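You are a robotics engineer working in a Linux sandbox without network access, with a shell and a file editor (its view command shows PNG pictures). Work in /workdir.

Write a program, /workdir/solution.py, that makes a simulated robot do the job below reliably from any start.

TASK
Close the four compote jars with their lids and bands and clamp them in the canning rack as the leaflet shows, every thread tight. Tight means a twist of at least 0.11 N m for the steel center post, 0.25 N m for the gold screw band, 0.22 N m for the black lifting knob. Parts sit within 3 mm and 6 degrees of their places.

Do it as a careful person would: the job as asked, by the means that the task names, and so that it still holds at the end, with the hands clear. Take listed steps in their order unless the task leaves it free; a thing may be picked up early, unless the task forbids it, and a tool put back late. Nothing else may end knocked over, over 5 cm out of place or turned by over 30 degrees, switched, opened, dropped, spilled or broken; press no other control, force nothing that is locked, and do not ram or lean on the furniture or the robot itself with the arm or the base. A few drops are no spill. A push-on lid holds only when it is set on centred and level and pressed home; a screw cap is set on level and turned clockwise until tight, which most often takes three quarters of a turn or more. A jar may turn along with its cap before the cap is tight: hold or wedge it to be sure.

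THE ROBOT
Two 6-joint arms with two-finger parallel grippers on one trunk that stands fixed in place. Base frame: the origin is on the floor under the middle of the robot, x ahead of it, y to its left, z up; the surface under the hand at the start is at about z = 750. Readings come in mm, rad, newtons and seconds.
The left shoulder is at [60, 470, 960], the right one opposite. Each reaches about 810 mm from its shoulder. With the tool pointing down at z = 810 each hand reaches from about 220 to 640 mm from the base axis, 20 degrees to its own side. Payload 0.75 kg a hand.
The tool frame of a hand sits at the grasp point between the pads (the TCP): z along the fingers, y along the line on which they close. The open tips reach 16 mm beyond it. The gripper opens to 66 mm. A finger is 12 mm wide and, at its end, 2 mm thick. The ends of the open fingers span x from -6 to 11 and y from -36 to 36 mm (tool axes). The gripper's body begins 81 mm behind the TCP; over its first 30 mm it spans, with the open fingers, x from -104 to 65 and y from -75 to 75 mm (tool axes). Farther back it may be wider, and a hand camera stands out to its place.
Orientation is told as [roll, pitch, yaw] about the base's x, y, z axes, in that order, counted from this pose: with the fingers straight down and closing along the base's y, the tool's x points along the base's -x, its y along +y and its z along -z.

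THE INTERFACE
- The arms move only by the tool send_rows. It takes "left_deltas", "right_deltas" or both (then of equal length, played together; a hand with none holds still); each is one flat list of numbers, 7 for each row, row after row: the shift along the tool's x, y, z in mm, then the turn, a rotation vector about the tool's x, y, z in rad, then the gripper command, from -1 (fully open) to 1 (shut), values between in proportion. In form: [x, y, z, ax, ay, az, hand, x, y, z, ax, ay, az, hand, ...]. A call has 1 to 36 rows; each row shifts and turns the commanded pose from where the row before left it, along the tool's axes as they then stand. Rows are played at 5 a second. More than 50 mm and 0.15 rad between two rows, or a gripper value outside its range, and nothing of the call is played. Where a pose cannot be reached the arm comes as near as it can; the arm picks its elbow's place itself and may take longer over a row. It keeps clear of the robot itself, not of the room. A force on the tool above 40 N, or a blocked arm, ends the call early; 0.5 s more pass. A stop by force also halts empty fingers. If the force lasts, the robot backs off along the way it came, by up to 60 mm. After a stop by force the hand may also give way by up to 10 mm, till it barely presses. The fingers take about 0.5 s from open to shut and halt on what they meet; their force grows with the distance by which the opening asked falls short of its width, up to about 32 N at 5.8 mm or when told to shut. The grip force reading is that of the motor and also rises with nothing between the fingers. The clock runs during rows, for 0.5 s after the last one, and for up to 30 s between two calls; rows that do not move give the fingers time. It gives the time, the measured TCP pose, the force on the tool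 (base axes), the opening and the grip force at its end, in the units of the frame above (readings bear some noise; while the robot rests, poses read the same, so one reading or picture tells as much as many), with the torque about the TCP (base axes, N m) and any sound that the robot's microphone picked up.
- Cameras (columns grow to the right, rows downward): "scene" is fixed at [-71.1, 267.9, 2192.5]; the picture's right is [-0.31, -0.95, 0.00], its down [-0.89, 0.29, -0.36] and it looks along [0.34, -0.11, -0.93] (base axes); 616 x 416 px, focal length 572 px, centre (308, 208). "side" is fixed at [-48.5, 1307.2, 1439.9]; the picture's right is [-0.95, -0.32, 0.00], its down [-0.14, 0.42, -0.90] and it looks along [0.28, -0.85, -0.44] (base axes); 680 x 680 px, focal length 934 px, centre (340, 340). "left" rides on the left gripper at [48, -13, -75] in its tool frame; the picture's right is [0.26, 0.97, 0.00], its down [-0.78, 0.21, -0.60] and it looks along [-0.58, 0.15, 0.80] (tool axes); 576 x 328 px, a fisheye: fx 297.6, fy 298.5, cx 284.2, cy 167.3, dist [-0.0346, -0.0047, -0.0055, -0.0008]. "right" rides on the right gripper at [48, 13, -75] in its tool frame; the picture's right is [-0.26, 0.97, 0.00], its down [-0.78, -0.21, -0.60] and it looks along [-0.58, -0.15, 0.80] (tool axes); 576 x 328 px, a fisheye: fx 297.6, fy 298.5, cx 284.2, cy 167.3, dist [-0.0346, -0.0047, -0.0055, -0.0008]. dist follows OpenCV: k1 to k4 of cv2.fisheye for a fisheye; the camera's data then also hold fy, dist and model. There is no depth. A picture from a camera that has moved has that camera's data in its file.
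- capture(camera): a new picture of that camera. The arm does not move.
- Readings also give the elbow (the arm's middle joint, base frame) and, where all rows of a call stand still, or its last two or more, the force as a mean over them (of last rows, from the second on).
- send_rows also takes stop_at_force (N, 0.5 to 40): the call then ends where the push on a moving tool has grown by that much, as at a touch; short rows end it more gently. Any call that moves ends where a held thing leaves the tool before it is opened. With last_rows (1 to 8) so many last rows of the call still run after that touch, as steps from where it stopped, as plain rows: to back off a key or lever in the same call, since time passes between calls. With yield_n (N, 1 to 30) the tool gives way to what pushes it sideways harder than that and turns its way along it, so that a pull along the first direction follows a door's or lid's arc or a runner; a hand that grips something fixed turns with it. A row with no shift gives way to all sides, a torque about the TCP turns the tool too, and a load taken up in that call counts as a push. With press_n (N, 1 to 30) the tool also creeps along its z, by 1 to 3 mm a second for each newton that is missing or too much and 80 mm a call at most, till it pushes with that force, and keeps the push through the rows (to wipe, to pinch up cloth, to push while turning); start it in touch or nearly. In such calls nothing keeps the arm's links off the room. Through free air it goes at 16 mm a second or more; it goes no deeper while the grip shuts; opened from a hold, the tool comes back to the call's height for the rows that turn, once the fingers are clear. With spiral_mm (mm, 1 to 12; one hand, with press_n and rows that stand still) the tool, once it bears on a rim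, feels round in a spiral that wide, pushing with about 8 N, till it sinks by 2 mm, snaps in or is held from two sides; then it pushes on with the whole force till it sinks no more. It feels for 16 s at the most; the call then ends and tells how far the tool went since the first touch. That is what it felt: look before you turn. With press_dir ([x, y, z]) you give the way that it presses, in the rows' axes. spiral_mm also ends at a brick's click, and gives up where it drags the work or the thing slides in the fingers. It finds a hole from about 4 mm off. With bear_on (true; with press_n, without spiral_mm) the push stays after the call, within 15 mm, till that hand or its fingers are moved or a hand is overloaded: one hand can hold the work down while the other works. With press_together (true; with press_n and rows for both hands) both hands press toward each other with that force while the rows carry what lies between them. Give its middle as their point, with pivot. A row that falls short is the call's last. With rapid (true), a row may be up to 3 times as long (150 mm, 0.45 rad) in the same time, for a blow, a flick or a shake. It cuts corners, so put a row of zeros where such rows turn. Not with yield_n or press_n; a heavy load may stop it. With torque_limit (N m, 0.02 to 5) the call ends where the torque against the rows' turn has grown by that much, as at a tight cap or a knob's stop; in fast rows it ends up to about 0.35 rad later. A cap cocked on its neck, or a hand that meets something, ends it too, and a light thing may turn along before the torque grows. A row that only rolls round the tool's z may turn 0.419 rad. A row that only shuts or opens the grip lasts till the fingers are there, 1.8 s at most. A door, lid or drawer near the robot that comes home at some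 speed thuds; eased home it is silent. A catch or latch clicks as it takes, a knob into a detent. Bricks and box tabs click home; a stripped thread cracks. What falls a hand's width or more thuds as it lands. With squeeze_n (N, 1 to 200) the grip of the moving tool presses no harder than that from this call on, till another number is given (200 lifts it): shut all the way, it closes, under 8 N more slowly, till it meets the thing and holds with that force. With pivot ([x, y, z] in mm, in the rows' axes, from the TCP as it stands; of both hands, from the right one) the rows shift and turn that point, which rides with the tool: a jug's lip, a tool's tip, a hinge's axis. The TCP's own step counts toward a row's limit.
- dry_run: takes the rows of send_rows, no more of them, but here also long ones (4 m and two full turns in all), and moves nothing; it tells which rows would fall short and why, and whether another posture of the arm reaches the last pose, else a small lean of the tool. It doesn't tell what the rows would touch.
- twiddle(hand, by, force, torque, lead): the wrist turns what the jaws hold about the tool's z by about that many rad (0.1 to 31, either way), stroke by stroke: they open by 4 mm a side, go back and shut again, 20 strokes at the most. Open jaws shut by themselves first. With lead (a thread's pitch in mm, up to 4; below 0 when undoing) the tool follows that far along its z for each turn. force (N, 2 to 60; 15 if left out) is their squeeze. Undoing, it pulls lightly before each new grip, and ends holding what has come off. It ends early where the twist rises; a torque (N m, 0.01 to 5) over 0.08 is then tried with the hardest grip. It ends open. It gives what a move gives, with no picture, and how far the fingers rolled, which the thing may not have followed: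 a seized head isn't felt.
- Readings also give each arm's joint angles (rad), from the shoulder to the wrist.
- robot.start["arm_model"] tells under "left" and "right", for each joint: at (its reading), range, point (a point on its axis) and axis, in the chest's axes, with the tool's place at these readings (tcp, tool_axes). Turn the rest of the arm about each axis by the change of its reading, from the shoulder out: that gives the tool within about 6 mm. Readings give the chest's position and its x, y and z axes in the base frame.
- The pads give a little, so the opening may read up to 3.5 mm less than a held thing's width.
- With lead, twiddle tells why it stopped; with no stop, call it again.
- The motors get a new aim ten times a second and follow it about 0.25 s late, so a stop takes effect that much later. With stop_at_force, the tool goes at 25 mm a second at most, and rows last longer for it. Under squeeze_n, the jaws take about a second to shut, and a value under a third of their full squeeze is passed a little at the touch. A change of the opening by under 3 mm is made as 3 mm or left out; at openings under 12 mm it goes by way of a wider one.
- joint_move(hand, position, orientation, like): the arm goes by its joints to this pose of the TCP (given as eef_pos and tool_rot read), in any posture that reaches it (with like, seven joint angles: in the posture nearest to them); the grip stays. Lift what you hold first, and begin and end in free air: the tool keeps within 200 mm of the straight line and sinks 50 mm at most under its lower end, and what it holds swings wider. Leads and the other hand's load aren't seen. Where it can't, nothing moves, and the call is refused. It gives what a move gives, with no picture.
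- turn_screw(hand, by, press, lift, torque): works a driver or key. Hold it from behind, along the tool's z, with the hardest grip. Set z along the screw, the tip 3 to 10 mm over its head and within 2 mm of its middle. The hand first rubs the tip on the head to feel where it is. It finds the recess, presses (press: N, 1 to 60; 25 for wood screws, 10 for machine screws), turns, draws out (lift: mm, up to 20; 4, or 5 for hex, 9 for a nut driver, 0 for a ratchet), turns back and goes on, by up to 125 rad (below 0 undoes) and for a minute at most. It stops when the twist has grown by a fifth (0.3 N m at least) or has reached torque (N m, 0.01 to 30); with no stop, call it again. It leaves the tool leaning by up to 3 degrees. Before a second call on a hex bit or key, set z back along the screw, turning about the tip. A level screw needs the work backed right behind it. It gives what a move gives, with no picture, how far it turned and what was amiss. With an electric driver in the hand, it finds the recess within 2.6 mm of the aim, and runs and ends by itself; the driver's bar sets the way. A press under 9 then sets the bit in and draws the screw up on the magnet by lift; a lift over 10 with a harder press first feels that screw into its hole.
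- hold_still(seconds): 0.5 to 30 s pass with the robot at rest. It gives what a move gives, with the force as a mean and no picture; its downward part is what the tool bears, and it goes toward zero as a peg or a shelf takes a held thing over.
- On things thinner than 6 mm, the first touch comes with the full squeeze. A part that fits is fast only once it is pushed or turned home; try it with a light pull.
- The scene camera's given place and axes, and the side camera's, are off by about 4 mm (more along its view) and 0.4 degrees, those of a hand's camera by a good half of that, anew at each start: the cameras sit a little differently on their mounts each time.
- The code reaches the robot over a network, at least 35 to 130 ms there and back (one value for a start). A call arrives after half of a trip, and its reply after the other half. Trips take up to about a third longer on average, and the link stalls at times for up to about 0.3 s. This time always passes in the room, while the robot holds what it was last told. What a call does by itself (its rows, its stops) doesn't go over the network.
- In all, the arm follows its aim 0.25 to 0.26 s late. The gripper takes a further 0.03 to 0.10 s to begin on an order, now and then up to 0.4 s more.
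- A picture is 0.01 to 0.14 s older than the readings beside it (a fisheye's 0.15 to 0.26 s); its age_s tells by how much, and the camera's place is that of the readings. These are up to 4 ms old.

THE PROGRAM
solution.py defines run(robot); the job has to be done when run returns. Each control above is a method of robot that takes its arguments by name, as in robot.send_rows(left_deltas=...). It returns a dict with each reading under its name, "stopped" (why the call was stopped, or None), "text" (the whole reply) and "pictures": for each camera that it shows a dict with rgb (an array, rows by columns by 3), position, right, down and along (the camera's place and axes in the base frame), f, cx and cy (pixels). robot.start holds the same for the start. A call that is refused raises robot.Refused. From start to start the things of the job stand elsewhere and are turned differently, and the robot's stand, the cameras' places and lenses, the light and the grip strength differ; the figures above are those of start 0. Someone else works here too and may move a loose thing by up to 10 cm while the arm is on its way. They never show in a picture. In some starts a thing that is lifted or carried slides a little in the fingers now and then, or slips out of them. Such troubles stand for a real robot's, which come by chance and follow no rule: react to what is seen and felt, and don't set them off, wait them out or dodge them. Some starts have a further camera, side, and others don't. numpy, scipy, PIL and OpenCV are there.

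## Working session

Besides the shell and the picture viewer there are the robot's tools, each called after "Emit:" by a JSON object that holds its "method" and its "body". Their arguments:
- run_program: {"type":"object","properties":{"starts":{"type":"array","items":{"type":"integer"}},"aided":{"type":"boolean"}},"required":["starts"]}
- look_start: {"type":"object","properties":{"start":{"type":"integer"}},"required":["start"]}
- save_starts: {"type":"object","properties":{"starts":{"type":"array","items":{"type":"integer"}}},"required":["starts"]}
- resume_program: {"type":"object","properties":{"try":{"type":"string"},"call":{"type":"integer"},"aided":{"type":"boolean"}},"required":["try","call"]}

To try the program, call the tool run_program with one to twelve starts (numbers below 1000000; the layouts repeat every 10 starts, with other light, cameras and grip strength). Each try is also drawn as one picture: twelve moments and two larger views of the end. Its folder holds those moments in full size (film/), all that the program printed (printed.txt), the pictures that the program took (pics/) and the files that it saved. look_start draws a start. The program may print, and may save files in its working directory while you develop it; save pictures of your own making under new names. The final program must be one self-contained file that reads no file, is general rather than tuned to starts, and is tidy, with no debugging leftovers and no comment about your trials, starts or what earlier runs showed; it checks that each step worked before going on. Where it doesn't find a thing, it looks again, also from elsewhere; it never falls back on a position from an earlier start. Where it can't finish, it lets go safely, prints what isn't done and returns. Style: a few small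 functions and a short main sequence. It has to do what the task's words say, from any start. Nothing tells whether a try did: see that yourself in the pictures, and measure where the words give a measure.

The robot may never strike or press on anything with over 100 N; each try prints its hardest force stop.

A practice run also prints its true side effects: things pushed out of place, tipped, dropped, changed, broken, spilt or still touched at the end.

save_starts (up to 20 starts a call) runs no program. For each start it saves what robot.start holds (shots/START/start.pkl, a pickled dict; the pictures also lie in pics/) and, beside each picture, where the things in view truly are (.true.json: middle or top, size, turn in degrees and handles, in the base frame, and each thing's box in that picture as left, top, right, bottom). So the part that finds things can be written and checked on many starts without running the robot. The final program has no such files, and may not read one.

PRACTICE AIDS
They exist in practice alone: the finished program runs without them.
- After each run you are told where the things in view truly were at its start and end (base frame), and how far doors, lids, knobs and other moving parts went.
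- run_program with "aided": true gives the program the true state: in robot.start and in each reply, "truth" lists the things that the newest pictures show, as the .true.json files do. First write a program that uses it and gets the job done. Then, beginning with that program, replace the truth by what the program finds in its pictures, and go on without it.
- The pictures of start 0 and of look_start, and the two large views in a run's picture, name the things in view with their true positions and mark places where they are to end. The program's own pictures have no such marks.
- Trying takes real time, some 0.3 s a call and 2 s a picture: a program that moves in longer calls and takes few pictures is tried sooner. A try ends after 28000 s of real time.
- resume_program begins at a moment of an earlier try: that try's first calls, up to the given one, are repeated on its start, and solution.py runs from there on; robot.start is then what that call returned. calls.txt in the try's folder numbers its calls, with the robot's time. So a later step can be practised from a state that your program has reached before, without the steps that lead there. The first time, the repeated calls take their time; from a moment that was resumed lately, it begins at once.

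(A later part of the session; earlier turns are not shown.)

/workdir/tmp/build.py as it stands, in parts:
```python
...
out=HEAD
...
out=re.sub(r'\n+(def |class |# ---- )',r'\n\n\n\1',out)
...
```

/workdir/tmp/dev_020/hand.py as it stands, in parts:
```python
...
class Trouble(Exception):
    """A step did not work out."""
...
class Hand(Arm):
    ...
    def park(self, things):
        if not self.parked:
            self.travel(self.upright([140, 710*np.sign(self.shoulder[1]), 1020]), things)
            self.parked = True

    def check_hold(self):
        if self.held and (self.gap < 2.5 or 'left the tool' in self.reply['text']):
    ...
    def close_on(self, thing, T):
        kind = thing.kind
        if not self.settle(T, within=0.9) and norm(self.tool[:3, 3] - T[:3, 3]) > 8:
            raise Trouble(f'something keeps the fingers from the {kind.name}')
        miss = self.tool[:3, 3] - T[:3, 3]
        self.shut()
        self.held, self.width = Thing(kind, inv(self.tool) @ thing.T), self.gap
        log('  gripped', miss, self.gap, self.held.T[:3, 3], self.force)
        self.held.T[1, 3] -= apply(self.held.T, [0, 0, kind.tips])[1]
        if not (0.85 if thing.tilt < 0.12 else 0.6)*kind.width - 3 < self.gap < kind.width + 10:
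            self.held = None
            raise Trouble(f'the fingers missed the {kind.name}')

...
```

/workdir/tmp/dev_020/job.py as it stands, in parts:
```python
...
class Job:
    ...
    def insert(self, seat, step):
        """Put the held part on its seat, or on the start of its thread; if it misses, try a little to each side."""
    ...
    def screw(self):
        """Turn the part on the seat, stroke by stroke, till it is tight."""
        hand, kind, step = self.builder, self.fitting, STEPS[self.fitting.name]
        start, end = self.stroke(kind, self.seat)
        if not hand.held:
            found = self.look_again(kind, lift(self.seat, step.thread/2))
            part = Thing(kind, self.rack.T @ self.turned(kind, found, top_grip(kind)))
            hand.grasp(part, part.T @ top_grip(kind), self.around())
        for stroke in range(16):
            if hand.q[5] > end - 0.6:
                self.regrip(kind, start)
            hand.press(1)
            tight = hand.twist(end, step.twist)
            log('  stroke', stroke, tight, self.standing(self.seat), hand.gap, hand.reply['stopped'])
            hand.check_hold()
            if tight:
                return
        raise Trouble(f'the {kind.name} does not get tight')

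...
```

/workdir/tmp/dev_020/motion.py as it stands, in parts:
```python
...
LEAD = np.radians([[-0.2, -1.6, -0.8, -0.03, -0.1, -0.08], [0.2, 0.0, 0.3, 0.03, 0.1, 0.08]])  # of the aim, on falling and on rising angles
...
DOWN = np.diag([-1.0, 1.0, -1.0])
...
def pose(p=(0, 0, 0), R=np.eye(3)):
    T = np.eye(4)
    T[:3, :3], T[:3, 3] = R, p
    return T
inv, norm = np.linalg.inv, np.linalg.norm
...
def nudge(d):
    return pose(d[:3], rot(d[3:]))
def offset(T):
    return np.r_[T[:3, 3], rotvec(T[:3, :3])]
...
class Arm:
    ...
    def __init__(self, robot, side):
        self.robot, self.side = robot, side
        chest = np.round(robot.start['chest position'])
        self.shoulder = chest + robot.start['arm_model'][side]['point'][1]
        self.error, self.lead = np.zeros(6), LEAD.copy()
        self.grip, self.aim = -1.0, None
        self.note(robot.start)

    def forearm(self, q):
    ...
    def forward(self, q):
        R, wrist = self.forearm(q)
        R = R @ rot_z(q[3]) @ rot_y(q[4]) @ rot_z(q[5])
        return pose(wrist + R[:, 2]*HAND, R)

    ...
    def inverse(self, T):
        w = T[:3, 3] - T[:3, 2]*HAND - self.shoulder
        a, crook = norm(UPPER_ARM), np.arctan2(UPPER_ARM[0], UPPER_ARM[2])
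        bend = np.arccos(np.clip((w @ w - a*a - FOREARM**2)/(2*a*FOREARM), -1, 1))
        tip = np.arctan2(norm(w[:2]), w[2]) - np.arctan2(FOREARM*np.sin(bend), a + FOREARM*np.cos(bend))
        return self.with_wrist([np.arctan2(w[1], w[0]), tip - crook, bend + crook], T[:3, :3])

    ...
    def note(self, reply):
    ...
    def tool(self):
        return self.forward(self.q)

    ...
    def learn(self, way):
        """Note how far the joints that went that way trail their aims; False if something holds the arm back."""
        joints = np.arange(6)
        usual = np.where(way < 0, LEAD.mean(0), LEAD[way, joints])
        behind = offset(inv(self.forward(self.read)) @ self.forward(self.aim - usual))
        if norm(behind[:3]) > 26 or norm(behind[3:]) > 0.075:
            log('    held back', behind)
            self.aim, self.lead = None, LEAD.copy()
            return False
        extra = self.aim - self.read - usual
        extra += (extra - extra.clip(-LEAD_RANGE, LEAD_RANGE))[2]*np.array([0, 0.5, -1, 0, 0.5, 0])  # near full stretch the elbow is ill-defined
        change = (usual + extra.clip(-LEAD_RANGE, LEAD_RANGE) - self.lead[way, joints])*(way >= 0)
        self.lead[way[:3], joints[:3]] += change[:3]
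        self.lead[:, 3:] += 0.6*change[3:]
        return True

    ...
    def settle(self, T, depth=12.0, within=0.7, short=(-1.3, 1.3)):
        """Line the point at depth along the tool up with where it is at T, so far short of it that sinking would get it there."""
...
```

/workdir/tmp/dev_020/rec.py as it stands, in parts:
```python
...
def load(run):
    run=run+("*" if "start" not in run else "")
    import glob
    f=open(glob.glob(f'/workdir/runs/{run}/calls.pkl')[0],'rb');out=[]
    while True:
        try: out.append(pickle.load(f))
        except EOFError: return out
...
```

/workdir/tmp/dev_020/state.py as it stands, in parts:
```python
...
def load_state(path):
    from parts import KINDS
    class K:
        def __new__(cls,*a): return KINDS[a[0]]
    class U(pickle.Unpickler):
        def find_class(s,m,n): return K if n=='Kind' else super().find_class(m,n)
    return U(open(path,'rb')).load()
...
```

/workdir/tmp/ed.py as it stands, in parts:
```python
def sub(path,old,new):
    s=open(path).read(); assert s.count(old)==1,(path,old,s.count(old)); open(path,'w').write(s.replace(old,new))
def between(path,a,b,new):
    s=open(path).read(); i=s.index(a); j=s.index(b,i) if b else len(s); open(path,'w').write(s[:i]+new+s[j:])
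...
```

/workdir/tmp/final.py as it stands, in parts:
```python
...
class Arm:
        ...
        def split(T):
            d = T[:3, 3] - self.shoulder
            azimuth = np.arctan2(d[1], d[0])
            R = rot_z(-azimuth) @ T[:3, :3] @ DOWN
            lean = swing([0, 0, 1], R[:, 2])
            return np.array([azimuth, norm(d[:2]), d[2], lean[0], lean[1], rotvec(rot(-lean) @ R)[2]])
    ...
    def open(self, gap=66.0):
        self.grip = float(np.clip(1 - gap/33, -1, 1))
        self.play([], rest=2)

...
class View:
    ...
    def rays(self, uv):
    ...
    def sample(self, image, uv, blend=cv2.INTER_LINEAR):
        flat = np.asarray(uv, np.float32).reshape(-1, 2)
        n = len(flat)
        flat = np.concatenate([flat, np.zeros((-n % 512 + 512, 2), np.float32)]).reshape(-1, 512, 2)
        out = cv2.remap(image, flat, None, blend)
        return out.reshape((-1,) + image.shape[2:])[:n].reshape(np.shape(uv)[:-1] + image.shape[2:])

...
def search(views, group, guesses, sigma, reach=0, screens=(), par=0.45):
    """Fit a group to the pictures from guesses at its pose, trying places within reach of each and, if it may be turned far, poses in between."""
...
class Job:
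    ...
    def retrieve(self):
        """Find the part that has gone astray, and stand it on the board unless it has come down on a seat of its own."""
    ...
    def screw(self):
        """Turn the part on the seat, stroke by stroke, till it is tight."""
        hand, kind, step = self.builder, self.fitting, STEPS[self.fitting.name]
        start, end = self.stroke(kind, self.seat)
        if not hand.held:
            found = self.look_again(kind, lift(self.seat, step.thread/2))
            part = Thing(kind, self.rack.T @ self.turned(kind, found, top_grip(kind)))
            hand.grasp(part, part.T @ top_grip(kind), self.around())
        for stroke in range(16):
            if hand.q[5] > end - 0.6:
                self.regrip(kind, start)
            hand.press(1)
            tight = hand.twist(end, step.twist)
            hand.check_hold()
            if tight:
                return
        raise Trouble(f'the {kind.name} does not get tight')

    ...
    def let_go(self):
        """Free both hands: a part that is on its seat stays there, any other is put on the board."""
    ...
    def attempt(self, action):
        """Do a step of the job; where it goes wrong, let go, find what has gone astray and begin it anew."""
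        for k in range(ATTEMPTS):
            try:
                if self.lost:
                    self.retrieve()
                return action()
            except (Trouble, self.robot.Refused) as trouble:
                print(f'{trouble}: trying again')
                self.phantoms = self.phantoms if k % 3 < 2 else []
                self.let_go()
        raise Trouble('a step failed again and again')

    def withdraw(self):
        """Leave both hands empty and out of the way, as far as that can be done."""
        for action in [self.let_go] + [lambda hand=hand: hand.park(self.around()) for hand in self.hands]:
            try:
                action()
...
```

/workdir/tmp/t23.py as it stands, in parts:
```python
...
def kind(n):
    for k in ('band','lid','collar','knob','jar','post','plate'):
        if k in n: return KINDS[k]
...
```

```bash
cd /workdir; export OMP_NUM_THREADS=1; cat > tmp/t82.py <<'E'
import sys,glob; sys.path.insert(0,'/workdir/dev')
from job import *; import state; from rec import load
np.set_printoptions(precision=2,suppress=True,linewidth=200)
for run,side in (('020_start103',1),('020_start106',1),('020_start105',1),('020_start101',1)):
    job=state.load_state(sorted(glob.glob(f'runs/{run}/state/*'))[0]);h=job.hands[side];c=load(run)
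    for name,f in dict(exact=lambda x:nudge(x),r3=lambda x:nudge(np.round(x,3)),r4=lambda x:nudge(np.round(x,4)),r2=lambda x:nudge(np.r_[np.round(x[:3],1),np.round(x[3:],3)]),
        euler=lambda x:pose(x[:3],Rotation.from_euler('xyz',x[3:]).as_matrix())).items():
        C=None;out=[]
        for i,(n,k,o,e) in enumerate(c):
            if n=='joint_move' and k['hand']==h.side: C=pose(k['position'],Rotation.from_euler('xyz',k['orientation']).as_matrix()@DOWN)
            if n=='send_rows' and h.side+'_deltas' in k:
                for x in np.array(k[h.side+'_deltas']).reshape(-1,7): C=C@f(x[:6])
                h.note(o)
                if h.read[0]<-1.15 and h.read[1]<-0.3: out.append(np.degrees(h.inverse(C)-h.read))
        print(run,name,len(out),np.std(out,0))
E
python3 tmp/t82.py
```

```text
020_start103 exact 17 [0.56 0.31 0.39 0.21 0.25 0.49]
020_start103 r3 17 [0.62 0.76 0.52 0.2  0.67 0.46]
020_start103 r4 17 [0.52 0.33 0.37 0.21 0.25 0.45]
020_start103 r2 17 [0.56 0.77 0.49 0.21 0.57 0.45]
020_start103 euler 17 [0.93 1.13 0.43 1.12 0.83 1.15]
020_start106 exact 17 [0.23 0.28 0.63 0.08 0.46 0.25]
020_start106 r3 17 [0.37 0.45 0.51 0.3  0.53 0.36]
020_start106 r4 17 [0.2  0.27 0.57 0.09 0.41 0.2 ]
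020_start106 r2 17 [0.4  0.49 0.54 0.31 0.54 0.38]
020_start106 euler 17 [1.17 0.71 1.15 0.89 1.15 1.25]
020_start105 exact 9 [0.66 0.73 0.93 0.16 1.59 0.63]
020_start105 r3 9 [0.95 1.01 1.24 0.4  2.06 0.7 ]
020_start105 r4 9 [0.66 0.74 0.96 0.15 1.63 0.62]
020_start105 r2 9 [0.93 0.97 1.15 0.39 1.91 0.7 ]
020_start105 euler 9 [0.79 0.94 1.52 0.82 1.61 1.09]
020_start101 exact 20 [0.24 0.39 0.38 0.1  0.29 0.31]
020_start101 r3 20 [1.71 1.28 1.54 0.8  0.94 1.39]
020_start101 r4 20 [0.24 0.39 0.36 0.11 0.32 0.31]
020_start101 r2 20 [1.76 1.21 1.49 0.8  0.96 1.43]
020_start101 euler 20 [0.49 2.78 1.98 0.71 1.29 0.99]
```

```bash
cd /workdir; cat tmp/ed.py; cat dev/vision.py
```

```text
def sub(path,old,new):
    s=open(path).read(); assert s.count(old)==1,(path,old,s.count(old)); open(path,'w').write(s.replace(old,new))
def between(path,a,b,new):
    s=open(path).read(); i=s.index(a); j=s.index(b,i) if b else len(s); open(path,'w').write(s[:i]+new+s[j:])
m,v,p,h,j,sv=[f'/workdir/dev/{n}.py' for n in ('motion','vision','parts','hand','job','survey')]
from motion import *
from collections import namedtuple

def slopes(rgb):
    tone = cv2.GaussianBlur(np.sqrt(rgb + np.float32(8))*20, (0, 0), 0.8)
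    return [cv2.Sobel(tone, cv2.CV_32F, *d, scale=1/8) for d in ((1, 0), (0, 1))]

def edge_maps(slope):
    """Edge strength, from 0 to 1, across each of eight directions."""
    xx, xy, yy = ((slope[i]*slope[j]).sum(2) for i, j in ((0, 0), (0, 1), (1, 1)))
    across = [np.sqrt(np.abs(np.cos(a)**2*xx + np.sin(2*a)*xy + np.sin(a)**2*yy)) for a in np.arange(8)*np.pi/8]
    return [cv2.GaussianBlur((np.maximum(e - across[k - 4], 0)/(e + 8)).astype(np.float32), (0, 0), 0.8) for k, e in enumerate(across)]

def colours(rgb):
    """Red over green, green over blue and brightness, all as logarithms."""
    L = np.log(rgb + np.float32(12))
    return np.stack([L[..., 0] - L[..., 1], L[..., 1] - L[..., 2], L.mean(-1)], -1)

class View:
    def __init__(self, picture):
        self.rgb = picture['rgb']
        axes = np.array([picture['right'], picture['down'], picture['along']]).T
        self.T = pose(picture['position'], Rotation.from_matrix(axes).as_matrix())
        self.focal = np.array([picture['f'], picture.get('fy', picture['f'])])
        self.dist = picture.get('dist')
        self.centre = np.array([picture['cx'], picture['cy']]) - (0.5 if self.dist is None else 0)
        self.size = np.array(self.rgb.shape[1::-1])
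        self.free = np.zeros(self.rgb.shape[:2], np.uint8)
        self.free[3:-3, 3:-3] = 1
        if self.dist is not None:
            v, u = np.indices(self.free.shape)
            self.free[np.hypot(u - self.centre[0], v - self.centre[1]) > 0.985*self.focal[0]] = 0
        self.slope = slopes(self.rgb)
        self.widened = {}

    def pixels(self, X):
        if self.dist is None:
            return X[..., :2]/X[..., 2:]*self.focal + self.centre
        r = np.hypot(X[..., 0], X[..., 1]) + 1e-9
        angle = np.minimum(np.arctan2(r, X[..., 2]), 1.5)
        bent = angle*np.polyval([*self.dist[::-1], 1], angle**2)
        return X[..., :2]*(bent/r)[..., None]*self.focal + self.centre

    def rays(self, uv):
        d = (np.asarray(uv, float) - self.centre)/self.focal
        if self.dist is None:
            return unit(np.concatenate([d, np.ones_like(d[..., :1])], -1))
        bent = angle = norm(d, axis=-1, keepdims=True) + 1e-9
        for _ in range(8):
            angle = bent/np.polyval([*self.dist[::-1], 1], angle**2)
        return np.concatenate([d*np.sin(angle)/bent, np.cos(angle)], -1)

    def sample(self, image, uv, blend=cv2.INTER_LINEAR):
        flat = np.asarray(uv, np.float32).reshape(-1, 2)
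        n = len(flat)
        flat = np.concatenate([flat, np.zeros((-n % 512 + 512, 2), np.float32)]).reshape(-1, 512, 2)
        out = cv2.remap(image, flat, None, blend)
        return out.reshape((-1,) + image.shape[2:])[:n].reshape(np.shape(uv)[:-1] + image.shape[2:])

    def sees(self, uv):
        return self.sample(self.free, uv, cv2.INTER_NEAREST) > 0

    def edges_within(self, slack):
        """For each direction, how much it speaks for an edge that one lies within slack pixels; with a margin of 200 pixels."""
        if slack not in self.widened:
            box = np.ones((2*slack + 1,)*2, np.uint8)
            self.widened[slack] = [np.pad((cv2.dilate(m*self.free, box) - 0.16 - 0.035*slack)*self.free, 200) for m in edge_maps(self.slope)]
        return self.widened[slack]

    def cover(self, P):
        """Leave out the part of the picture that these points (base frame) span."""
        X = apply(inv(self.T), P)
        if X[:, 2].min() > 10:
            cv2.fillConvexPoly(self.free, cv2.convexHull(np.round(self.pixels(X)).astype(np.int32)), 0)

    def ignore(self, group, T):
        """Leave out the edges of a group that stands at T."""
        P, D = edges(group, inv(self.T) @ T)
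        ends = [np.round(self.pixels(apply(inv(self.T) @ T, P + along*D))).astype(np.int32) for along in (-3, 3)]
        cv2.polylines(self.free, np.stack(ends, 1), False, 0, 4)

    def trace(self, X, D):
        """Pixels and picture normals of edge points X with directions D (camera frame)."""
        uv = self.pixels(X)
        return uv, unit(self.pixels(X + 0.05*D) - uv)[:, ::-1]*[1, -1]

    def match(self, uv, normal, span):
        """Offset along each normal to the likeliest edge, and that edge's strength."""
        steps = np.arange(-span - 0.5, span + 0.51, 0.5)
        tangent = normal[:, ::-1]*[1, -1]
        at = uv[:, None, None] + normal[:, None, None]*steps[:, None, None] + tangent[:, None, None]*np.array([-1., 0, 1])[:, None]
        gx, gy = (self.sample(g, at).mean(2) for g in self.slope)
        power = norm(gx*normal[:, None, :1] + gy*normal[:, None, 1:], axis=2)
        cross = norm(gx*tangent[:, None, :1] + gy*tangent[:, None, 1:], axis=2)
        a, b, c = power[:, :-2], power[:, 1:-1], power[:, 2:]
        worth = ((b >= a) & (b > c) & (b > 2*cross[:, 1:-1]))*b/(b + 8)
        i = (worth*np.exp(-0.7*(steps[1:-1]/span)**2)).argmax(1)
        k = np.arange(len(uv))
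        a, b, c = a[k, i], b[k, i], c[k, i]
        return steps[1:-1][i] + 0.25*np.clip((a - c)/np.minimum(a - 2*b + c, -1e-6), -1, 1), worth[k, i]

Solid = namedtuple('Solid', 'profile sides at turn notch', defaults=(0, (0, 0), 0, 0))
LOBE = [-0.13, 0.13, 0.29, 0.495]

def outline(solid, r):
    """Corners of a round, flat-sided or lobed solid's section, their neighbours and the normals of the sides between."""
    n = solid.sides or 6*int(np.clip(r/2.2, 2, 16))
    a, radius = (np.arange(n) + 0.5)*2*np.pi/n, r/np.cos(np.pi/n)
    if solid.notch:
        a, radius = np.ravel(a[:, None] - np.pi/n + LOBE), r - np.tile([0, 0, 1, 1], n)*solid.notch
    A = np.c_[radius*np.cos(a + solid.turn), radius*np.sin(a + solid.turn), 0*a]
    B = np.roll(A, -1, 0)
    return A, B, unit(B - A)[:, [1, 0, 2]]*[1, -1, 0]

def solid_edges(solid, eye):
    """Points and directions of the rims, corners and outlines of a solid that face the eye."""
    r, z = np.array(solid.profile, float).T
    dr, dz, base = np.diff(r), np.diff(z), np.array([*solid.at, 0.0])
    P, D = [], []
    for k in range(len(r) - 1):
        if r[k] == 0:
            continue
        A, B, out = outline(solid, r[k])
        faces = lambda j: ((eye - base - A - [0, 0, z[k]])*(out*dz[j] - [0, 0, dr[j]])).sum(1) > 0
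        if k:
            convex = dr[k - 1]*dz[k] - dz[k - 1]*dr[k] > 0
            keep, n = faces(k - 1) | faces(k) if convex else faces(k - 1) & faces(k), int(r[k]/2.2) if solid.sides == 6 else 1
            for t in (np.arange(n) + 0.5)/n:
                P.append((A + t*(B - A))[keep] + [0, 0, z[k]])
                D.append(unit(B - A)[keep])
        if dz[k] > 5:
            shown, before = faces(k), np.roll(faces(k), 1)
            corners = A[(shown | before) & (norm(A, axis=1) > r[k] - 0.1) if solid.sides else shown != before]
            for h in np.arange(z[k] + 1.5, z[k + 1] - 1, 3):
                P.append(corners + [0, 0, h])
                D.append(0*corners + [0, 0, 1])
    return np.concatenate(P) + base, np.concatenate(D)

def hidden(shape, P, eye, margin=-0.5):
    """Which points P a shape hides from the eye (all in the shape's frame)."""
    out = np.zeros(len(P), bool)
    d = eye - P
    rise = np.where(np.abs(d[:, 2]) < 1e-6, 1e-6, d[:, 2])
    for solid in shape:
        for (r0, z0), (r1, z1) in zip(solid.profile, solid.profile[1:]):
            if z1 > z0:
                ends = np.sort([(z0 - min(margin, 0)/5 - P[:, 2])/rise, (z1 + min(margin, 0)/5 - P[:, 2])/rise], axis=0).clip(0, 1)
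                flat = P[:, :2] - solid.at
                t = np.clip(-(flat*d[:, :2]).sum(1)/((d[:, :2]**2).sum(1) + 1e-9), *ends)
                near = flat + t[:, None]*d[:, :2]
                if solid.sides == 6:
                    a = solid.turn + np.arange(3)*np.pi/3
                    size = np.abs(near @ [np.cos(a), np.sin(a)]).max(1)
                else:
                    size = norm(near, axis=1)
                out |= (ends[1] > ends[0]) & (size < min(r0, r1) + margin - (solid.notch if margin < 0 else 0))
    return out

def edges(group, T, screens=()):
    """Visible edges of a group of (shape, pose) that stands at T in the camera's frame; screens hide them."""
    eye = inv(T)[:3, 3]
    P, D = [], []
    for shape, S in group:
        for solid in shape:
            p, d = solid_edges(solid, apply(inv(S), eye))
            P.append(apply(S, p))
            D.append(d @ S[:3, :3].T)
    P, D = np.concatenate(P), np.concatenate(D)
    keep = np.ones(len(P), bool)
    for shape, S, margin in [(*g, -0.5) for g in group] + [(shape, inv(T) @ S, 2.0) for shape, S in screens]:
        keep &= ~hidden(shape, apply(inv(S), P), apply(inv(S), eye), margin)
    return P[keep], D[keep]

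Fit = namedtuple('Fit', 'T share count total spread')

def refine(views, model, W, sigma, spans=(6, 5, 4, 3, 3, 2, 2, 1.5)):
    """Move pose W till the edges of model(view, W) lie on those of the pictures, which may be shifted a little against each other."""
    prior, shifts = W, np.zeros((len(views), 2))
    stiff = 1/np.r_[sigma, [2 if len(views) > 1 else 1e-3]*shifts.size]**2
    for span in spans:
        rows = []
        for view, shift, slot in zip(views, shifts, np.eye(len(views))):
            T, (P, D) = inv(view.T) @ W, model(view, W)
            uv, normal = view.trace(apply(T, P), D @ T[:3, :3].T)
            keep = view.sees(uv + shift)
            P, uv, normal = P[keep], uv[keep], normal[keep]
            G = np.stack([((view.pixels(apply(T, P) + 0.01*axis) - uv)*normal).sum(1)*100 for axis in T[:3, :3].T], 1)
            rows.append((np.c_[G, np.cross(P, G), np.kron(slot, normal)], *view.match(uv + shift, normal, span)))
        J, miss, worth = map(np.concatenate, zip(*rows))
        if len(J) < 8:
            return Fit(W, 0.0, 0, 0, np.asarray(sigma, float))
        step = np.zeros(len(stiff))
        for _ in range(4):
            left = miss - J @ step
            weight = worth/(1 + (left/(0.3*span))**2)**2*2
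            H = J.T @ (J*weight[:, None]) + np.diag(stiff)
            step = np.linalg.solve(H, J.T @ (weight*miss) - stiff*np.r_[offset(inv(prior) @ W), shifts.ravel()])
        W, shifts = W @ nudge(step[:6]), shifts + step[6:].reshape(-1, 2)
    good = (np.abs(left) < 0.7) & (worth > 0.2)
    return Fit(W, good.mean(), int(good.sum()), len(good), np.sqrt(np.diag(inv(H)))[:6])

def slide(views, model, W, reach, slack):
    """Shift pose W level, by up to reach, to where the model's edges lie within slack pixels of most edges; gives a score and the pose."""
    line = np.linspace(-reach, reach, 2*int(min(reach/(0.3 + 0.3*slack), 45)) + 1)
    shifts = np.stack(np.meshgrid(line, line, [0.0]), -1).reshape(-1, 3)
    score, stride = np.zeros(len(shifts)), 1 + slack//2
    for view in views:
        T, (P, D) = inv(view.T) @ W, model(view, W)
        uv, normal = view.trace(apply(T, P), D @ T[:3, :3].T)
        keep = ((uv > -80) & (uv < view.size + 80)).all(1)
        if keep.any():
            middle = apply(T, P[keep].mean(0))
            moves = view.pixels(middle + shifts @ view.T[:3, :3]) - view.pixels(middle)
            n, maps = min(int(np.abs(moves).max()) + 2, 118), view.edges_within(slack)
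            bins = np.round(np.arctan2(normal[keep, 1], normal[keep, 0])*8/np.pi).astype(int) % 8
            total = sum(maps[b][v - n:v + n + 1:stride, u - n:u + n + 1:stride] for (u, v), b in zip(np.round(uv[keep] + 200).astype(int), bins))
            score += view.sample(total, (moves + n)/stride)
    return score.max(), pose(shifts[score.argmax()]) @ W

def search(views, group, guesses, sigma, reach=0, screens=(), par=0.45):
    """Fit a group to the pictures from guesses at its pose, trying places within reach of each and, if it may be turned far, poses in between."""
    model = lambda view, W: edges(group, inv(view.T) @ W, [(shape, inv(view.T) @ S) for shape, S in screens])
    best = lambda starts, n: [W for _, W in sorted(starts, key=lambda start: -start[0])[:n]]
    if reach and max(sigma[3:5]) > 0.05:
        middle, dice = pose([0, 0, np.mean(group[0][0][0].profile, 0)[1]]), np.random.default_rng(0)
        starts = [slide(views, model, W, reach, 3) for W in guesses]
        for n, scale, slack in ((20, 0.5, 3), (14, 0.3, 2), (10, 0.15, 1)):
            starts = [max((slide(views, model, W @ middle @ nudge(dice.normal(0, sigma)*scale*(k > 0)) @ inv(middle), 6, slack) for k in range(9)),
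                          key=lambda start: start[0]) for W in best(starts, n)]
        guesses = best(starts, 6)
    elif reach:
        guesses = best([slide(views, model, W, reach, int(len(views) > 1)) for W in guesses], 4)
    return max((refine(views, model, W, sigma) for W in guesses), key=lambda fit: fit.count - par*fit.total)
```

```bash
cd /workdir; cat dev/parts.py dev/survey.py
```

```text
from vision import *

def finger_edges(gap):
    ends = [((-1.43, 0, 16.2), (-19.04, 4.63, -35), 22), ((0.5, 0.04, 16.2), (6.2, 0.04, 16.2), 6),
            ((8.34, 1.69, 16.2), (14.07, 11.27, -10), 16)]
    P = np.concatenate([np.linspace(a, b, n + 1)[1:] for a, b, n in ends]) + [0, gap/2, 0]
    D = np.concatenate([np.tile(unit(np.subtract(b, a)), (n, 1)) for a, b, n in ends])
    return np.r_[P, P*[1, -1, 1]], np.r_[D, D*[1, -1, 1]]

FINGER = np.array([(-1.5, 0, 16.2), (8.4, 0, 16.2), (8.4, 1.8, 16.2), (17, 16, -21), (24, 26, -36), (24, 26, -60),
                   (-27.6, 30, -60), (-27.6, 6.9, -60)])

def mask_fingers(view, mount, gap):
    for side in (1, -1):
        P = (FINGER + [0, gap/2, 0])*[1, side, 1]
        outline = view.pixels(apply(inv(mount), np.linspace(P, np.roll(P, -1, 0), 9, axis=1).reshape(-1, 3)))
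        cv2.fillPoly(view.free, [np.round(outline).astype(np.int32)], 0)
    view.free = cv2.erode(view.free, np.ones((7, 7), np.uint8))

def camera_mount(view, given, gap):
    """The hand camera's pose on the tool, corrected by where it sees the fingers."""
    model, view.T = lambda view, T: finger_edges(gap), np.eye(4)
    T = max((slide([view], model, pose([0, 0, dz]) @ inv(given), 6, 0) for dz in range(-4, 5, 2)), key=lambda start: start[0])[1]
    return inv(refine([view], model, T, [2.2]*3 + [0.004]*3, (6, 4, 3, 2, 1.5)).T)

TABLE, BOARD = 750.0, 762.0
DECK, POCKET = 18.3, 53.2

def around(radius, turn=0.0):
    return [(radius*np.cos(a), radius*np.sin(a)) for a in turn + np.arange(4)*np.pi/2]

def underside(radius, z):
    """A ring that shows only from below."""
    return Solid([(0, z), (radius, z), (radius + 0.1, z - 0.001)])

# Of each kind of part: how many there are, radii and tops of cylinders that enclose it, its width in the fingers, how wide they
# open for it and how far down they reach, the turn after which it looks the same, the share of its edges that show, and its shape.
Kind = namedtuple('Kind', 'name count bulk width opening tips period clear shape')
Kind.radius, Kind.height = property(lambda kind: kind.bulk[0][0]), property(lambda kind: kind.bulk[-1][1])
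KINDS = {kind.name: kind for kind in (
    Kind('rack', 1, [(85, DECK), (3, DECK + 9)], 6, 26, DECK + 3, np.pi/2, 0.7,
         [Solid([(85, 1), (85, DECK), (0, DECK)]), Solid([(2.9, DECK), (2.9, DECK + 9), (0, DECK + 9)])]
         + [Solid([(29, DECK), (27.3, DECK), (27.3, DECK - 2)], 6, at, k*np.pi/2) for k, at in enumerate(around(POCKET))]),
    Kind('plate', 1, [(78, 3), (13, 15)], 26, 44, 5.5, np.pi/2, 0.75,
         [Solid([(78, 0), (78, 3), (0, 3)]), Solid([(0, 3), (13, 3), (13, 15), (3.1, 15), (3.1, 10)])]
         + [Solid([(12, 3), (10.75, 3), (10.75, 0)], 0, at) for at in around(53.3, np.pi/4)]),
    Kind('band', 4, [(27, 20.3)], 54, 66, 6, 0, 0.82, [Solid([(23.8, 5), (23.8, 0), (27, 0), (27, 20.3), (16.7, 20.3), (16.7, 18)])]),
    Kind('lid', 4, [(22, 14)], 44, 60, 6.5, 0, 0.78,
         [Solid([(22.1, 7.9), (22.15, 8.4), (22.15, 13.2), (0, 14.2)]), underside(22.15, 6), underside(17.6, 2)]),
    Kind('collar', 1, [(11, 12.5)], 22, 40, 3, 0, 0.75, [Solid([(0, 0.2), (11, 0.2), (11, 12.4), (3.45, 12.4), (3.45, 5)])]),
    Kind('knob', 1, [(17, 25)], 34, 52, 9, np.pi/4, 0.55,
         [Solid([(0, 10.3), (17, 10.3), (17, 21.7), (14.3, 25), (0, 25)], 8, (0, 0), np.pi/8, 1.9), Solid([(3.5, 4), (3.5, 0), (11, 0), (11, 10.3)])]),
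    Kind('jar', 4, [(29, 50), (22, 62)], 50, 66, 29, np.pi/3, 0.6,
         [Solid([(0, 5), (25, 5), (25, 45.6), (0, 52)], 6), Solid([(17.7, 46), (17.7, 55), (0, 55)])]),
    Kind('post', 1, [(10.5, 60), (3, 96)], 18, 38, 34, np.pi/3, 0.55,
         [Solid([(0, 1), (9, 1), (9, 59.4), (0, 60.5)], 6), Solid([(3, 60), (3, 95.5), (0, 96.3)])]))}

JAR_NECK = [[Solid([(25, 45.6), (22, 48.6), (0, 48.7)], 6)]] + [[Solid([(r, 49), (r, z), (0, z)])] for r, z in ((17.7, 55), (20.7, 62))]

def hull(kind):
    """Points all over a part's surface."""
    rings = [outline(solid, r)[0] + [*solid.at, z] for solid in kind.shape for r, z in solid.profile if r]
    return np.concatenate(rings + [[[0, 0, 0]], np.c_[around(kind.bulk[-1][0]), [kind.height]*4]])

HULLS = {name: hull(kind) for name, kind in KINDS.items()}

def resting(kind, R, place):
    """Pose of a part that is turned by R and rests with its middle over a place."""
    return pose([*(place[:2] - R[:2, 2]*kind.height/2), place[2] - (HULLS[kind.name] @ R[2]).min()], R)

class Thing:
    """A part and the pose of its foot; if that is only a guess, how likely it is and the places on which it may rest."""

    def __init__(self, kind, T, score=1.0, places=None):
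        self.kind, self.T, self.score = kind, T, score
        self.places = places or [np.r_[self.centre[:2], z] for z in (TABLE, BOARD)]

    @property
    def centre(self):
        return apply(self.T, [0, 0, self.kind.height/2])

    @property
    def tilt(self):
        return np.arccos(np.clip(self.T[2, 2], -1, 1))

    @property
    def points(self):
        return apply(self.T, HULLS[self.kind.name])

    @property
    def top(self):
        return self.points[:, 2].max()

    @property
    def radius(self):
        return norm((self.points - self.centre)[:, :2], axis=1).max()

    def apart(self, P):
        """How far the points stay from it and, if it stands upright, from what is under it."""
        X = apply(inv(self.T), P)
        r, under = norm(X[:, :2], axis=1), -X[:, 2] - 999*(self.tilt < 0.12)
        return min(np.max([r - radius, X[:, 2] - top, under], 0).min() for radius, top in self.kind.bulk)
from parts import *

class Plan:
    """The scene camera's picture, laid flat just above the board, and where each kind of thing may lie in it."""
    CELL, HEIGHT = 2.0, 775.0

    def __init__(self, view, shift):
        self.eye, self.shift = view.T[:3, 3], shift
        self.xy = np.stack(np.meshgrid(np.arange(150, 820, self.CELL), np.arange(-760, 800, self.CELL), indexing='ij'), -1)
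        uv = view.pixels(apply(inv(view.T), np.dstack([self.xy, np.full(self.xy.shape[:2], self.HEIGHT)])))
        rgb = view.sample(view.rgb, uv)
        self.edge_maps, self.colour = edge_maps(slopes(rgb)), colours(rgb)
        middle = self.colour[(np.abs(self.xy - [470, 50]) < [130, 300]).all(2)]
        self.red, self.yellow, self.bright = np.moveaxis(self.colour - np.median(middle[middle[:, 0] > np.percentile(middle[:, 0], 40)], 0), 2, 0)
        self.brown = (np.abs(self.red) < 0.075) & (np.abs(self.yellow) < 0.07)
        _, labels, stats, _ = cv2.connectedComponentsWithStats(cv2.morphologyEx(np.uint8(self.brown), cv2.MORPH_OPEN, np.ones((7, 7))))
        board = self.xy[labels == 1 + stats[1:, cv2.CC_STAT_AREA].argmax()]
        self.board = cv2.boxPoints(cv2.minAreaRect(np.float32(self.at_height(board, BOARD))))

    def at_height(self, xy, z):
        return self.eye[:2] + (xy - self.eye[:2])*(z - self.eye[2])/(self.HEIGHT - self.eye[2])

    def kernel(self, radius):
        n = int(radius/self.CELL) + 3
        v, u = np.mgrid[-n:n + 1, -n:n + 1]*self.CELL
        return np.hypot(u, v), np.round(np.arctan2(v, u)*8/np.pi) % 8

    def ring(self, image, inner, outer):
        """Mean of the image between two radii about each place."""
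        r, _ = self.kernel(outer)
        k = np.float32((r >= inner) & (r <= outer))
        return cv2.filter2D(np.float32(image), -1, k/k.sum())

    def rim(self, radius):
        """How well a circle about each place follows edges."""
        r, bins = self.kernel(radius)
        k = np.float32(np.maximum(1 - np.abs(r - radius)/self.CELL, 0))
        return sum(cv2.filter2D(m, -1, k*(bins == b)) for b, m in enumerate(self.edge_maps))/k.sum()

    def likelihood(self, name):
        ramp = lambda image, a, b: np.clip((image - a)/(b - a), 0, 1)
        grey = ramp(self.red, -0.08, -0.14)
        if name in ('rack', 'plate'):
            radius = 85 if name == 'rack' else 78
            return self.rim(radius)*self.ring(grey, 0, radius - 4)
        if name == 'lid':
            return self.rim(21)*self.ring(ramp(self.red, -0.22, -0.28), 0, 17)
        if name == 'band':
            hollow = ramp(self.ring(self.bright, 18, 24) - self.ring(self.bright, 0, 10), -0.1, 0.2)
            return (self.rim(26) + self.rim(16.5))/2*hollow*ramp(self.ring(self.yellow, 18, 26), -0.1, 0.05)
        if name == 'jar':
            filled = np.max([ramp(self.yellow, 0.05, 0.15), ramp(self.red - self.yellow, 0, 0.1)*(self.yellow < -0.1),
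                             ramp(self.bright, 0.15, 0.35)], 0)
            return self.rim(27)*self.ring(~self.brown, 0, 26)**2*ramp(self.ring(filled, 0, 24), -0.1, 0.5)
        if name == 'knob':
            return self.rim(16)*self.ring(grey*ramp(self.bright, 0.05, -0.2), 0, 13)
        if name == 'collar':
            return self.ring(ramp(self.red, 0.1, 0.35)*ramp(self.yellow, -0.22, -0.12), 0, 11)*(1 - self.ring(self.red > 0.15, 17, 23))*0.6
        return self.ring(grey, 0, 9)*self.ring(self.brown, 22, 30)**2*0.6

    def find(self, name, count, taken):
        """The likeliest things of a kind, best first, away from those that are taken."""
        kind = KINDS[name]
        xy = self.at_height(self.xy, BOARD + kind.height*0.7)
        score = self.likelihood(name)*((xy > self.board.min(0) - [45, 110]) & (xy < self.board.max(0) + [65, 110])).all(2)
        found, new = [], taken
        for _ in range(count):
            for thing in new:
                for z in (BOARD, thing.top):
                    seen = self.eye[:2] + (thing.centre[:2] - self.shift - self.eye[:2])*(self.HEIGHT - self.eye[2])/(z - self.eye[2])
                    cell = np.round((seen - self.xy[0, 0])/self.CELL).astype(int)
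                    cv2.circle(score, cell[::-1].tolist(), int((thing.kind.radius + 0.5*kind.radius)/self.CELL), 0, -1)
            best = np.unravel_index(score.argmax(), score.shape)
            new = [Thing(kind, pose([*(xy[best] + self.shift), BOARD]), score[best])]
            found += new
        return found

    def changes(self, before, lost, floors):
        """Guesses at a lost thing where the picture differs from an earlier one, the likeliest first; floors gives heights to rest on."""
        kind, change = lost.kind, cv2.GaussianBlur(self.colour - before.colour, (0, 0), 1.2)
        change = norm(change - np.median(change, (0, 1)), axis=2)
        score = self.ring(np.clip(change/0.15 - 0.5, 0, 1)*(1 - 0.7*self.brown), 0, min(kind.radius, 40))
        score *= np.exp(-norm(self.at_height(self.xy, BOARD + 30) - lost.centre[:2], axis=2)/250)
        found = []
        for _ in range(4):
            best = np.unravel_index(score.argmax(), score.shape)
            seen = lambda z: self.at_height(self.xy[best], z + min(kind.height/2, kind.radius)) + self.shift
            places = [np.r_[seen(z), z] for z in floors(seen(BOARD + 30))]
            found.append(Thing(kind, pose(places[len(places)//2]), score[best], places))
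            cv2.circle(score, (int(best[1]), int(best[0])), int((kind.radius + 25)/self.CELL), 0, -1)
        return found
```

```bash
cd /workdir; python3 - <<'E'
import sys; sys.path.insert(0,'tmp')
from ed import *
sub(m,'''        self.error, self.lead = np.zeros(6), LEAD.copy()
        self.grip, self.aim = -1.0, None
        self.note(robot.start)
''','''        self.error, self.grip = np.zeros(6), -1.0
        self.reset()
        self.note(robot.start)

    def reset(self):
        """Have the next move start afresh from where the arm is, since the commanded pose drifts over many rows."""
        self.aim, self.lead = None, LEAD.copy()
''')
sub(m,'''        usual = np.where(way < 0, LEAD.mean(0), LEAD[way, joints])
        behind = offset(inv(self.forward(self.read)) @ self.forward(self.aim - usual))
        if norm(behind[:3]) > 26 or norm(behind[3:]) > 0.075:
            log('    held back', behind)
            self.aim, self.lead = None, LEAD.copy()
            return False
''','''        behind = offset(inv(self.forward(self.read)) @ self.forward(self.aim - (self.aim - self.read).clip(*LEAD)))
        if norm(behind[:3]) > 24 or norm(behind[3:]) > 0.075:
            log('    held back', behind)
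            self.reset()
            return False
        usual = np.where(way < 0, LEAD.mean(0), LEAD[way, joints])
''')
sub(h,'''            self.parked = True
''','''            self.parked = True
            self.reset()
''')
sub(h,'''        if not self.settle(T, within=0.9) and norm(self.tool[:3, 3] - T[:3, 3]) > 8:
            raise Trouble(f'something keeps the fingers from the {kind.name}')
''','''        for near_enough in (2.5, 8):
            if self.settle(T, within=0.9) or norm(self.tool[:3, 3] - T[:3, 3]) < near_enough:
                break
            self.reset()
        else:
            raise Trouble(f'something keeps the fingers from the {kind.name}')
''')
E
cat > tmp/t83.py <<'E'
import sys,glob; sys.path.insert(0,'/workdir/dev')
from job import *; import state; from rec import load
np.set_printoptions(precision=1,suppress=True,linewidth=200)
for st in range(100,110):
  run=f'020_start{st}'
  job=state.load_state(sorted(glob.glob(f'runs/{run}/state/*'))[0]);c=load(run);res=[]
  for h in job.hands:
    C=None
    for i,(n,k,o,e) in enumerate(c):
        if n=='joint_move' and k['hand']==h.side: C=pose(k['position'],Rotation.from_euler('xyz',k['orientation']).as_matrix()@DOWN)
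        if n=='send_rows' and h.side+'_deltas' in k:
            r=np.array(k[h.side+'_deltas']).reshape(-1,7)
            for x in r: C=C@nudge(x[:6])
            h.note(o)
            if 'torque_limit' in k or np.abs(r[-1,:6]).max()>0 or len(r)==36: continue
            aim=h.inverse(C);b=offset(inv(h.forward(h.read))@h.forward(aim-(aim-h.read).clip(*LEAD)))
            res.append((round(norm(b[:3]),1),round(norm(b[3:]),3),i))
  print(st,sorted(res)[-4:],sorted(res,key=lambda r:r[1])[-2:])
E
OMP_NUM_THREADS=1 python3 tmp/t83.py
```

```text
100 [(np.float64(15.3), np.float64(0.027), 598), (np.float64(15.3), np.float64(0.031), 599), (np.float64(60.0), np.float64(0.991), 205), (np.float64(159.0), np.float64(0.69), 372)] [(np.float64(159.0), np.float64(0.69), 372), (np.float64(60.0), np.float64(0.991), 205)]
101 [(np.float64(15.1), np.float64(0.012), 1018), (np.float64(16.6), np.float64(0.023), 1247), (np.float64(17.3), np.float64(0.015), 1143), (np.float64(17.6), np.float64(0.022), 1214)] [(np.float64(8.6), np.float64(0.031), 1118), (np.float64(10.7), np.float64(0.031), 1264)]
102 [(np.float64(12.7), np.float64(0.025), 341), (np.float64(12.8), np.float64(0.025), 386), (np.float64(14.1), np.float64(0.028), 342), (np.float64(239.9), np.float64(0.3), 958)] [(np.float64(14.1), np.float64(0.028), 342), (np.float64(239.9), np.float64(0.3), 958)]
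103 [(np.float64(15.4), np.float64(0.039), 1475), (np.float64(17.5), np.float64(0.026), 530), (np.float64(188.8), np.float64(0.69), 811), (np.float64(230.9), np.float64(0.93), 321)] [(np.float64(188.8), np.float64(0.69), 811), (np.float64(230.9), np.float64(0.93), 321)]
104 [(np.float64(11.9), np.float64(0.026), 80), (np.float64(13.2), np.float64(0.02), 137), (np.float64(17.2), np.float64(0.025), 346), (np.float64(42.9), np.float64(0.07), 347)] [(np.float64(10.3), np.float64(0.032), 672), (np.float64(42.9), np.float64(0.07), 347)]
105 [(np.float64(16.1), np.float64(0.017), 635), (np.float64(19.8), np.float64(0.03), 600), (np.float64(24.8), np.float64(0.008), 598), (np.float64(113.3), np.float64(0.312), 436)] [(np.float64(13.9), np.float64(0.031), 790), (np.float64(113.3), np.float64(0.312), 436)]
106 [(np.float64(13.5), np.float64(0.025), 349), (np.float64(13.8), np.float64(0.011), 1265), (np.float64(14.4), np.float64(0.024), 147), (np.float64(147.6), np.float64(1.047), 258)] [(np.float64(9.2), np.float64(0.031), 627), (np.float64(147.6), np.float64(1.047), 258)]
107 [(np.float64(11.3), np.float64(0.028), 544), (np.float64(11.4), np.float64(0.024), 534), (np.float64(11.5), np.float64(0.03), 535), (np.float64(13.7), np.float64(0.021), 1153)] [(np.float64(11.5), np.float64(0.03), 535), (np.float64(10.4), np.float64(0.032), 536)]
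108 [(np.float64(12.8), np.float64(0.024), 634), (np.float64(13.3), np.float64(0.02), 782), (np.float64(13.7), np.float64(0.027), 436), (np.float64(15.3), np.float64(0.03), 672)] [(np.float64(13.7), np.float64(0.027), 436), (np.float64(15.3), np.float64(0.03), 672)]
109 [(np.float64(13.8), np.float64(0.032), 769), (np.float64(13.9), np.float64(0.017), 102), (np.float64(13.9), np.float64(0.023), 946), (np.float64(15.4), np.float64(0.038), 772)] [(np.float64(10.2), np.float64(0.034), 708), (np.float64(15.4), np.float64(0.038), 772)]
```

```bash
cd /workdir; python3 tmp/build.py tmp/final.py; python3 - <<'E'
import ast,re,collections
s=open('/workdir/tmp/final.py').read();t=ast.parse(s)
words=collections.Counter(re.findall(r'\w+',s))
for n in ast.walk(t):
    if isinstance(n,(ast.FunctionDef,ast.ClassDef)) and words[n.name]<2: print('unused def',n.name)
    if isinstance(n,ast.FunctionDef):
        st=collections.Counter(x.id for x in ast.walk(n) if isinstance(x,ast.Name) and isinstance(x.ctx,ast.Store))
        ld=collections.Counter(x.id for x in ast.walk(n) if isinstance(x,ast.Name) and isinstance(x.ctx,ast.Load))
        for k in list(st)+[a.arg for a in n.args.args]:
            if not ld[k] and k not in('_','self'): print('unused local',n.name,k)
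at=collections.Counter(x.attr for x in ast.walk(t) if isinstance(x,ast.Attribute) and isinstance(x.ctx,ast.Load))
for x in ast.walk(t):
    if isinstance(x,ast.Attribute) and isinstance(x.ctx,ast.Store) and not at[x.attr]: print('unused attr',x.attr)
for n in t.body:
    if isinstance(n,ast.Assign):
        for x in ast.walk(n.targets[0]):
            if isinstance(x,ast.Name) and words[x.id]<2: print('unused global',x.id)
print([l for l in s.split('\n') if re.search(r'\b(log|show|truth|dbg|open)\(|truth',l)])
print(sum(isinstance(n,ast.FunctionDef) for n in ast.walk(t)),'functions')
print(sorted(((n.end_lineno-n.lineno,n.name) for n in ast.walk(t) if isinstance(n,ast.FunctionDef)))[-8:])
E
grep -n '#' tmp/final.py | cut -c1-200; sed -n 1,40p tmp/final.py; tail -20 tmp/final.py
```

```text
1562 lines; longest 160
unused def run
unused def rays
unused local screw stroke
['    def open(self, gap=66.0):', '    L = np.log(rgb + np.float32(12))', '        self.open(kind.opening if kind else min(self.gap + 14, 66))', '        hand.open(kind.opening)']
160 functions
[(19, 'likelihood'), (20, 'bring_rack'), (20, 'fit'), (20, 'play'), (22, 'solid_edges'), (24, 'grasps'), (24, 'plan_move'), (24, 'refine')]
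16:# ---- Moving an arm ----
22:STIFFNESS = 120e3  # of a joint, N mm/rad
23:LEAD = np.radians([[-0.2, -1.6, -0.8, -0.03, -0.1, -0.08], [0.2, 0.0, 0.3, 0.03, 0.1, 0.08]])  # of the aim, on falling and on rising angles
203:        extra += (extra - extra.clip(-LEAD_RANGE, LEAD_RANGE))[2]*np.array([0, 0.5, -1, 0, 0.5, 0])  # near full stretch the elbow is ill-defined
262:            run_up = -np.sign(move)*(np.abs(move) < 0.008)*[0, 0, 0, 0.008, 0.008, 0]  # the wrist sticks on shorter moves
305:# ---- Fitting models to pictures ----
551:# ---- The parts ----
593:# Of each kind of part: how many there are, radii and tops of cylinders that enclose it, its width in the fingers, how wide they
594:# open for it and how far down they reach, the turn after which it looks the same, the share of its edges that show, and its shape.
666:# ---- The scene from above ----
759:# ---- Finding, taking and putting down ----
980:        if kind.period == np.pi/3 and self.gap < 1.05*kind.width:  # a hexagon turns its flats to the pads
1013:# ---- The job ----
1019:# In the leaflet's order: height of each part's seat in the rack, how far above its seat the part
1020:# meets the assembly, how far it is screwed down, and the twist that makes it tight.
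1492:            if kind.name == 'plate':  # it will hide the rack, so the rack is sighted beforehand from the same posture
"""Close four compote jars with lids and bands and clamp them in the canning rack.

The scene camera tells roughly where the loose parts are. The hand cameras then give their exact poses, by fitting the edges
of simple solid models to the pictures; looks at the rack calibrate both arms. One arm builds, in the leaflet's order, and
the other brings parts within its reach. Every part is looked at on its seat before the next one is fetched.
Lengths are in mm, angles in rad; a pose is a 4 x 4 matrix in the base frame unless another frame is named.
"""
from collections import namedtuple

import cv2
import numpy as np
from scipy.optimize import least_squares
from scipy.spatial.transform import Rotation


# ---- Moving an arm ----

UPPER_ARM = np.array([59.5, 0.0, 300.0])
FOREARM, HAND, REACH = 300.0, 199.8, 597.0
JOINT_LOW = np.array([-2.9, -1.7, 0.42, -2.2, 0.25, -2.85])
JOINT_HIGH = np.array([2.9, 1.15, 2.95, 2.2, 2.12, 2.85])
STIFFNESS = 120e3  # of a joint, N mm/rad
LEAD = np.radians([[-0.2, -1.6, -0.8, -0.03, -0.1, -0.08], [0.2, 0.0, 0.3, 0.03, 0.1, 0.08]])  # of the aim, on falling and on rising angles
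LEAD_RANGE = np.radians([0.6, 1.2, 1.3, 0.7, 0.9, 1.0])
DOWN = np.diag([-1.0, 1.0, -1.0])


def rot(v):
    return cv2.Rodrigues(np.asarray(v, float))[0]


def rotvec(R):
    return Rotation.from_matrix(R).as_rotvec()


def rot_y(a):
    return rot([0, a, 0])


def rot_z(a):
    def withdraw(self):
        """Leave both hands empty and out of the way, as far as that can be done."""
        for action in [self.let_go] + [lambda hand=hand: hand.park(self.around()) for hand in self.hands]:
            try:
                action()
            except Exception as error:
                print(error)


def run(robot):
    job = Job(robot)
    try:
        job.attempt(job.prepare)
        job.attempt(job.bring_rack)
        while job.missing():
            job.attempt(job.fit)
        print('The jars are closed and clamped in the rack.')
    except Exception as error:
        print(f'Giving up: {error}. Not fitted: {", ".join(job.missing())}.')
    job.withdraw()
```

```bash
cd /workdir; python3 - <<'E'
import sys; sys.path.insert(0,'tmp')
from ed import *
between(v,'    def rays(self, uv):','    def sample(self','')
sub(j,"        for stroke in range(16):","        for _ in range(16):")
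sub(j,"log('  stroke', stroke, tight","log('  stroke', _, tight")
sub(j,'''            try:
                if self.lost:
                    self.retrieve()
                return action()
''','''            try:
                if k:
                    self.let_go()
                if self.lost:
                    self.retrieve()
                return action()
''')
sub(j,'''                self.phantoms = self.phantoms if k % 3 < 2 else []
                self.let_go()
''','''                self.phantoms = self.phantoms if k % 3 < 2 else []
''')
E
grep -n 'rays' dev/*.py | head; python3 tmp/build.py tmp/final.py && cp tmp/final.py solution.py && rm -rf tmp/dev_021 && cp -r dev tmp/dev_021 && cp solution.py tmp/final_021.py; python3 -c "import solution"
```

```text
1554 lines; longest 160
```

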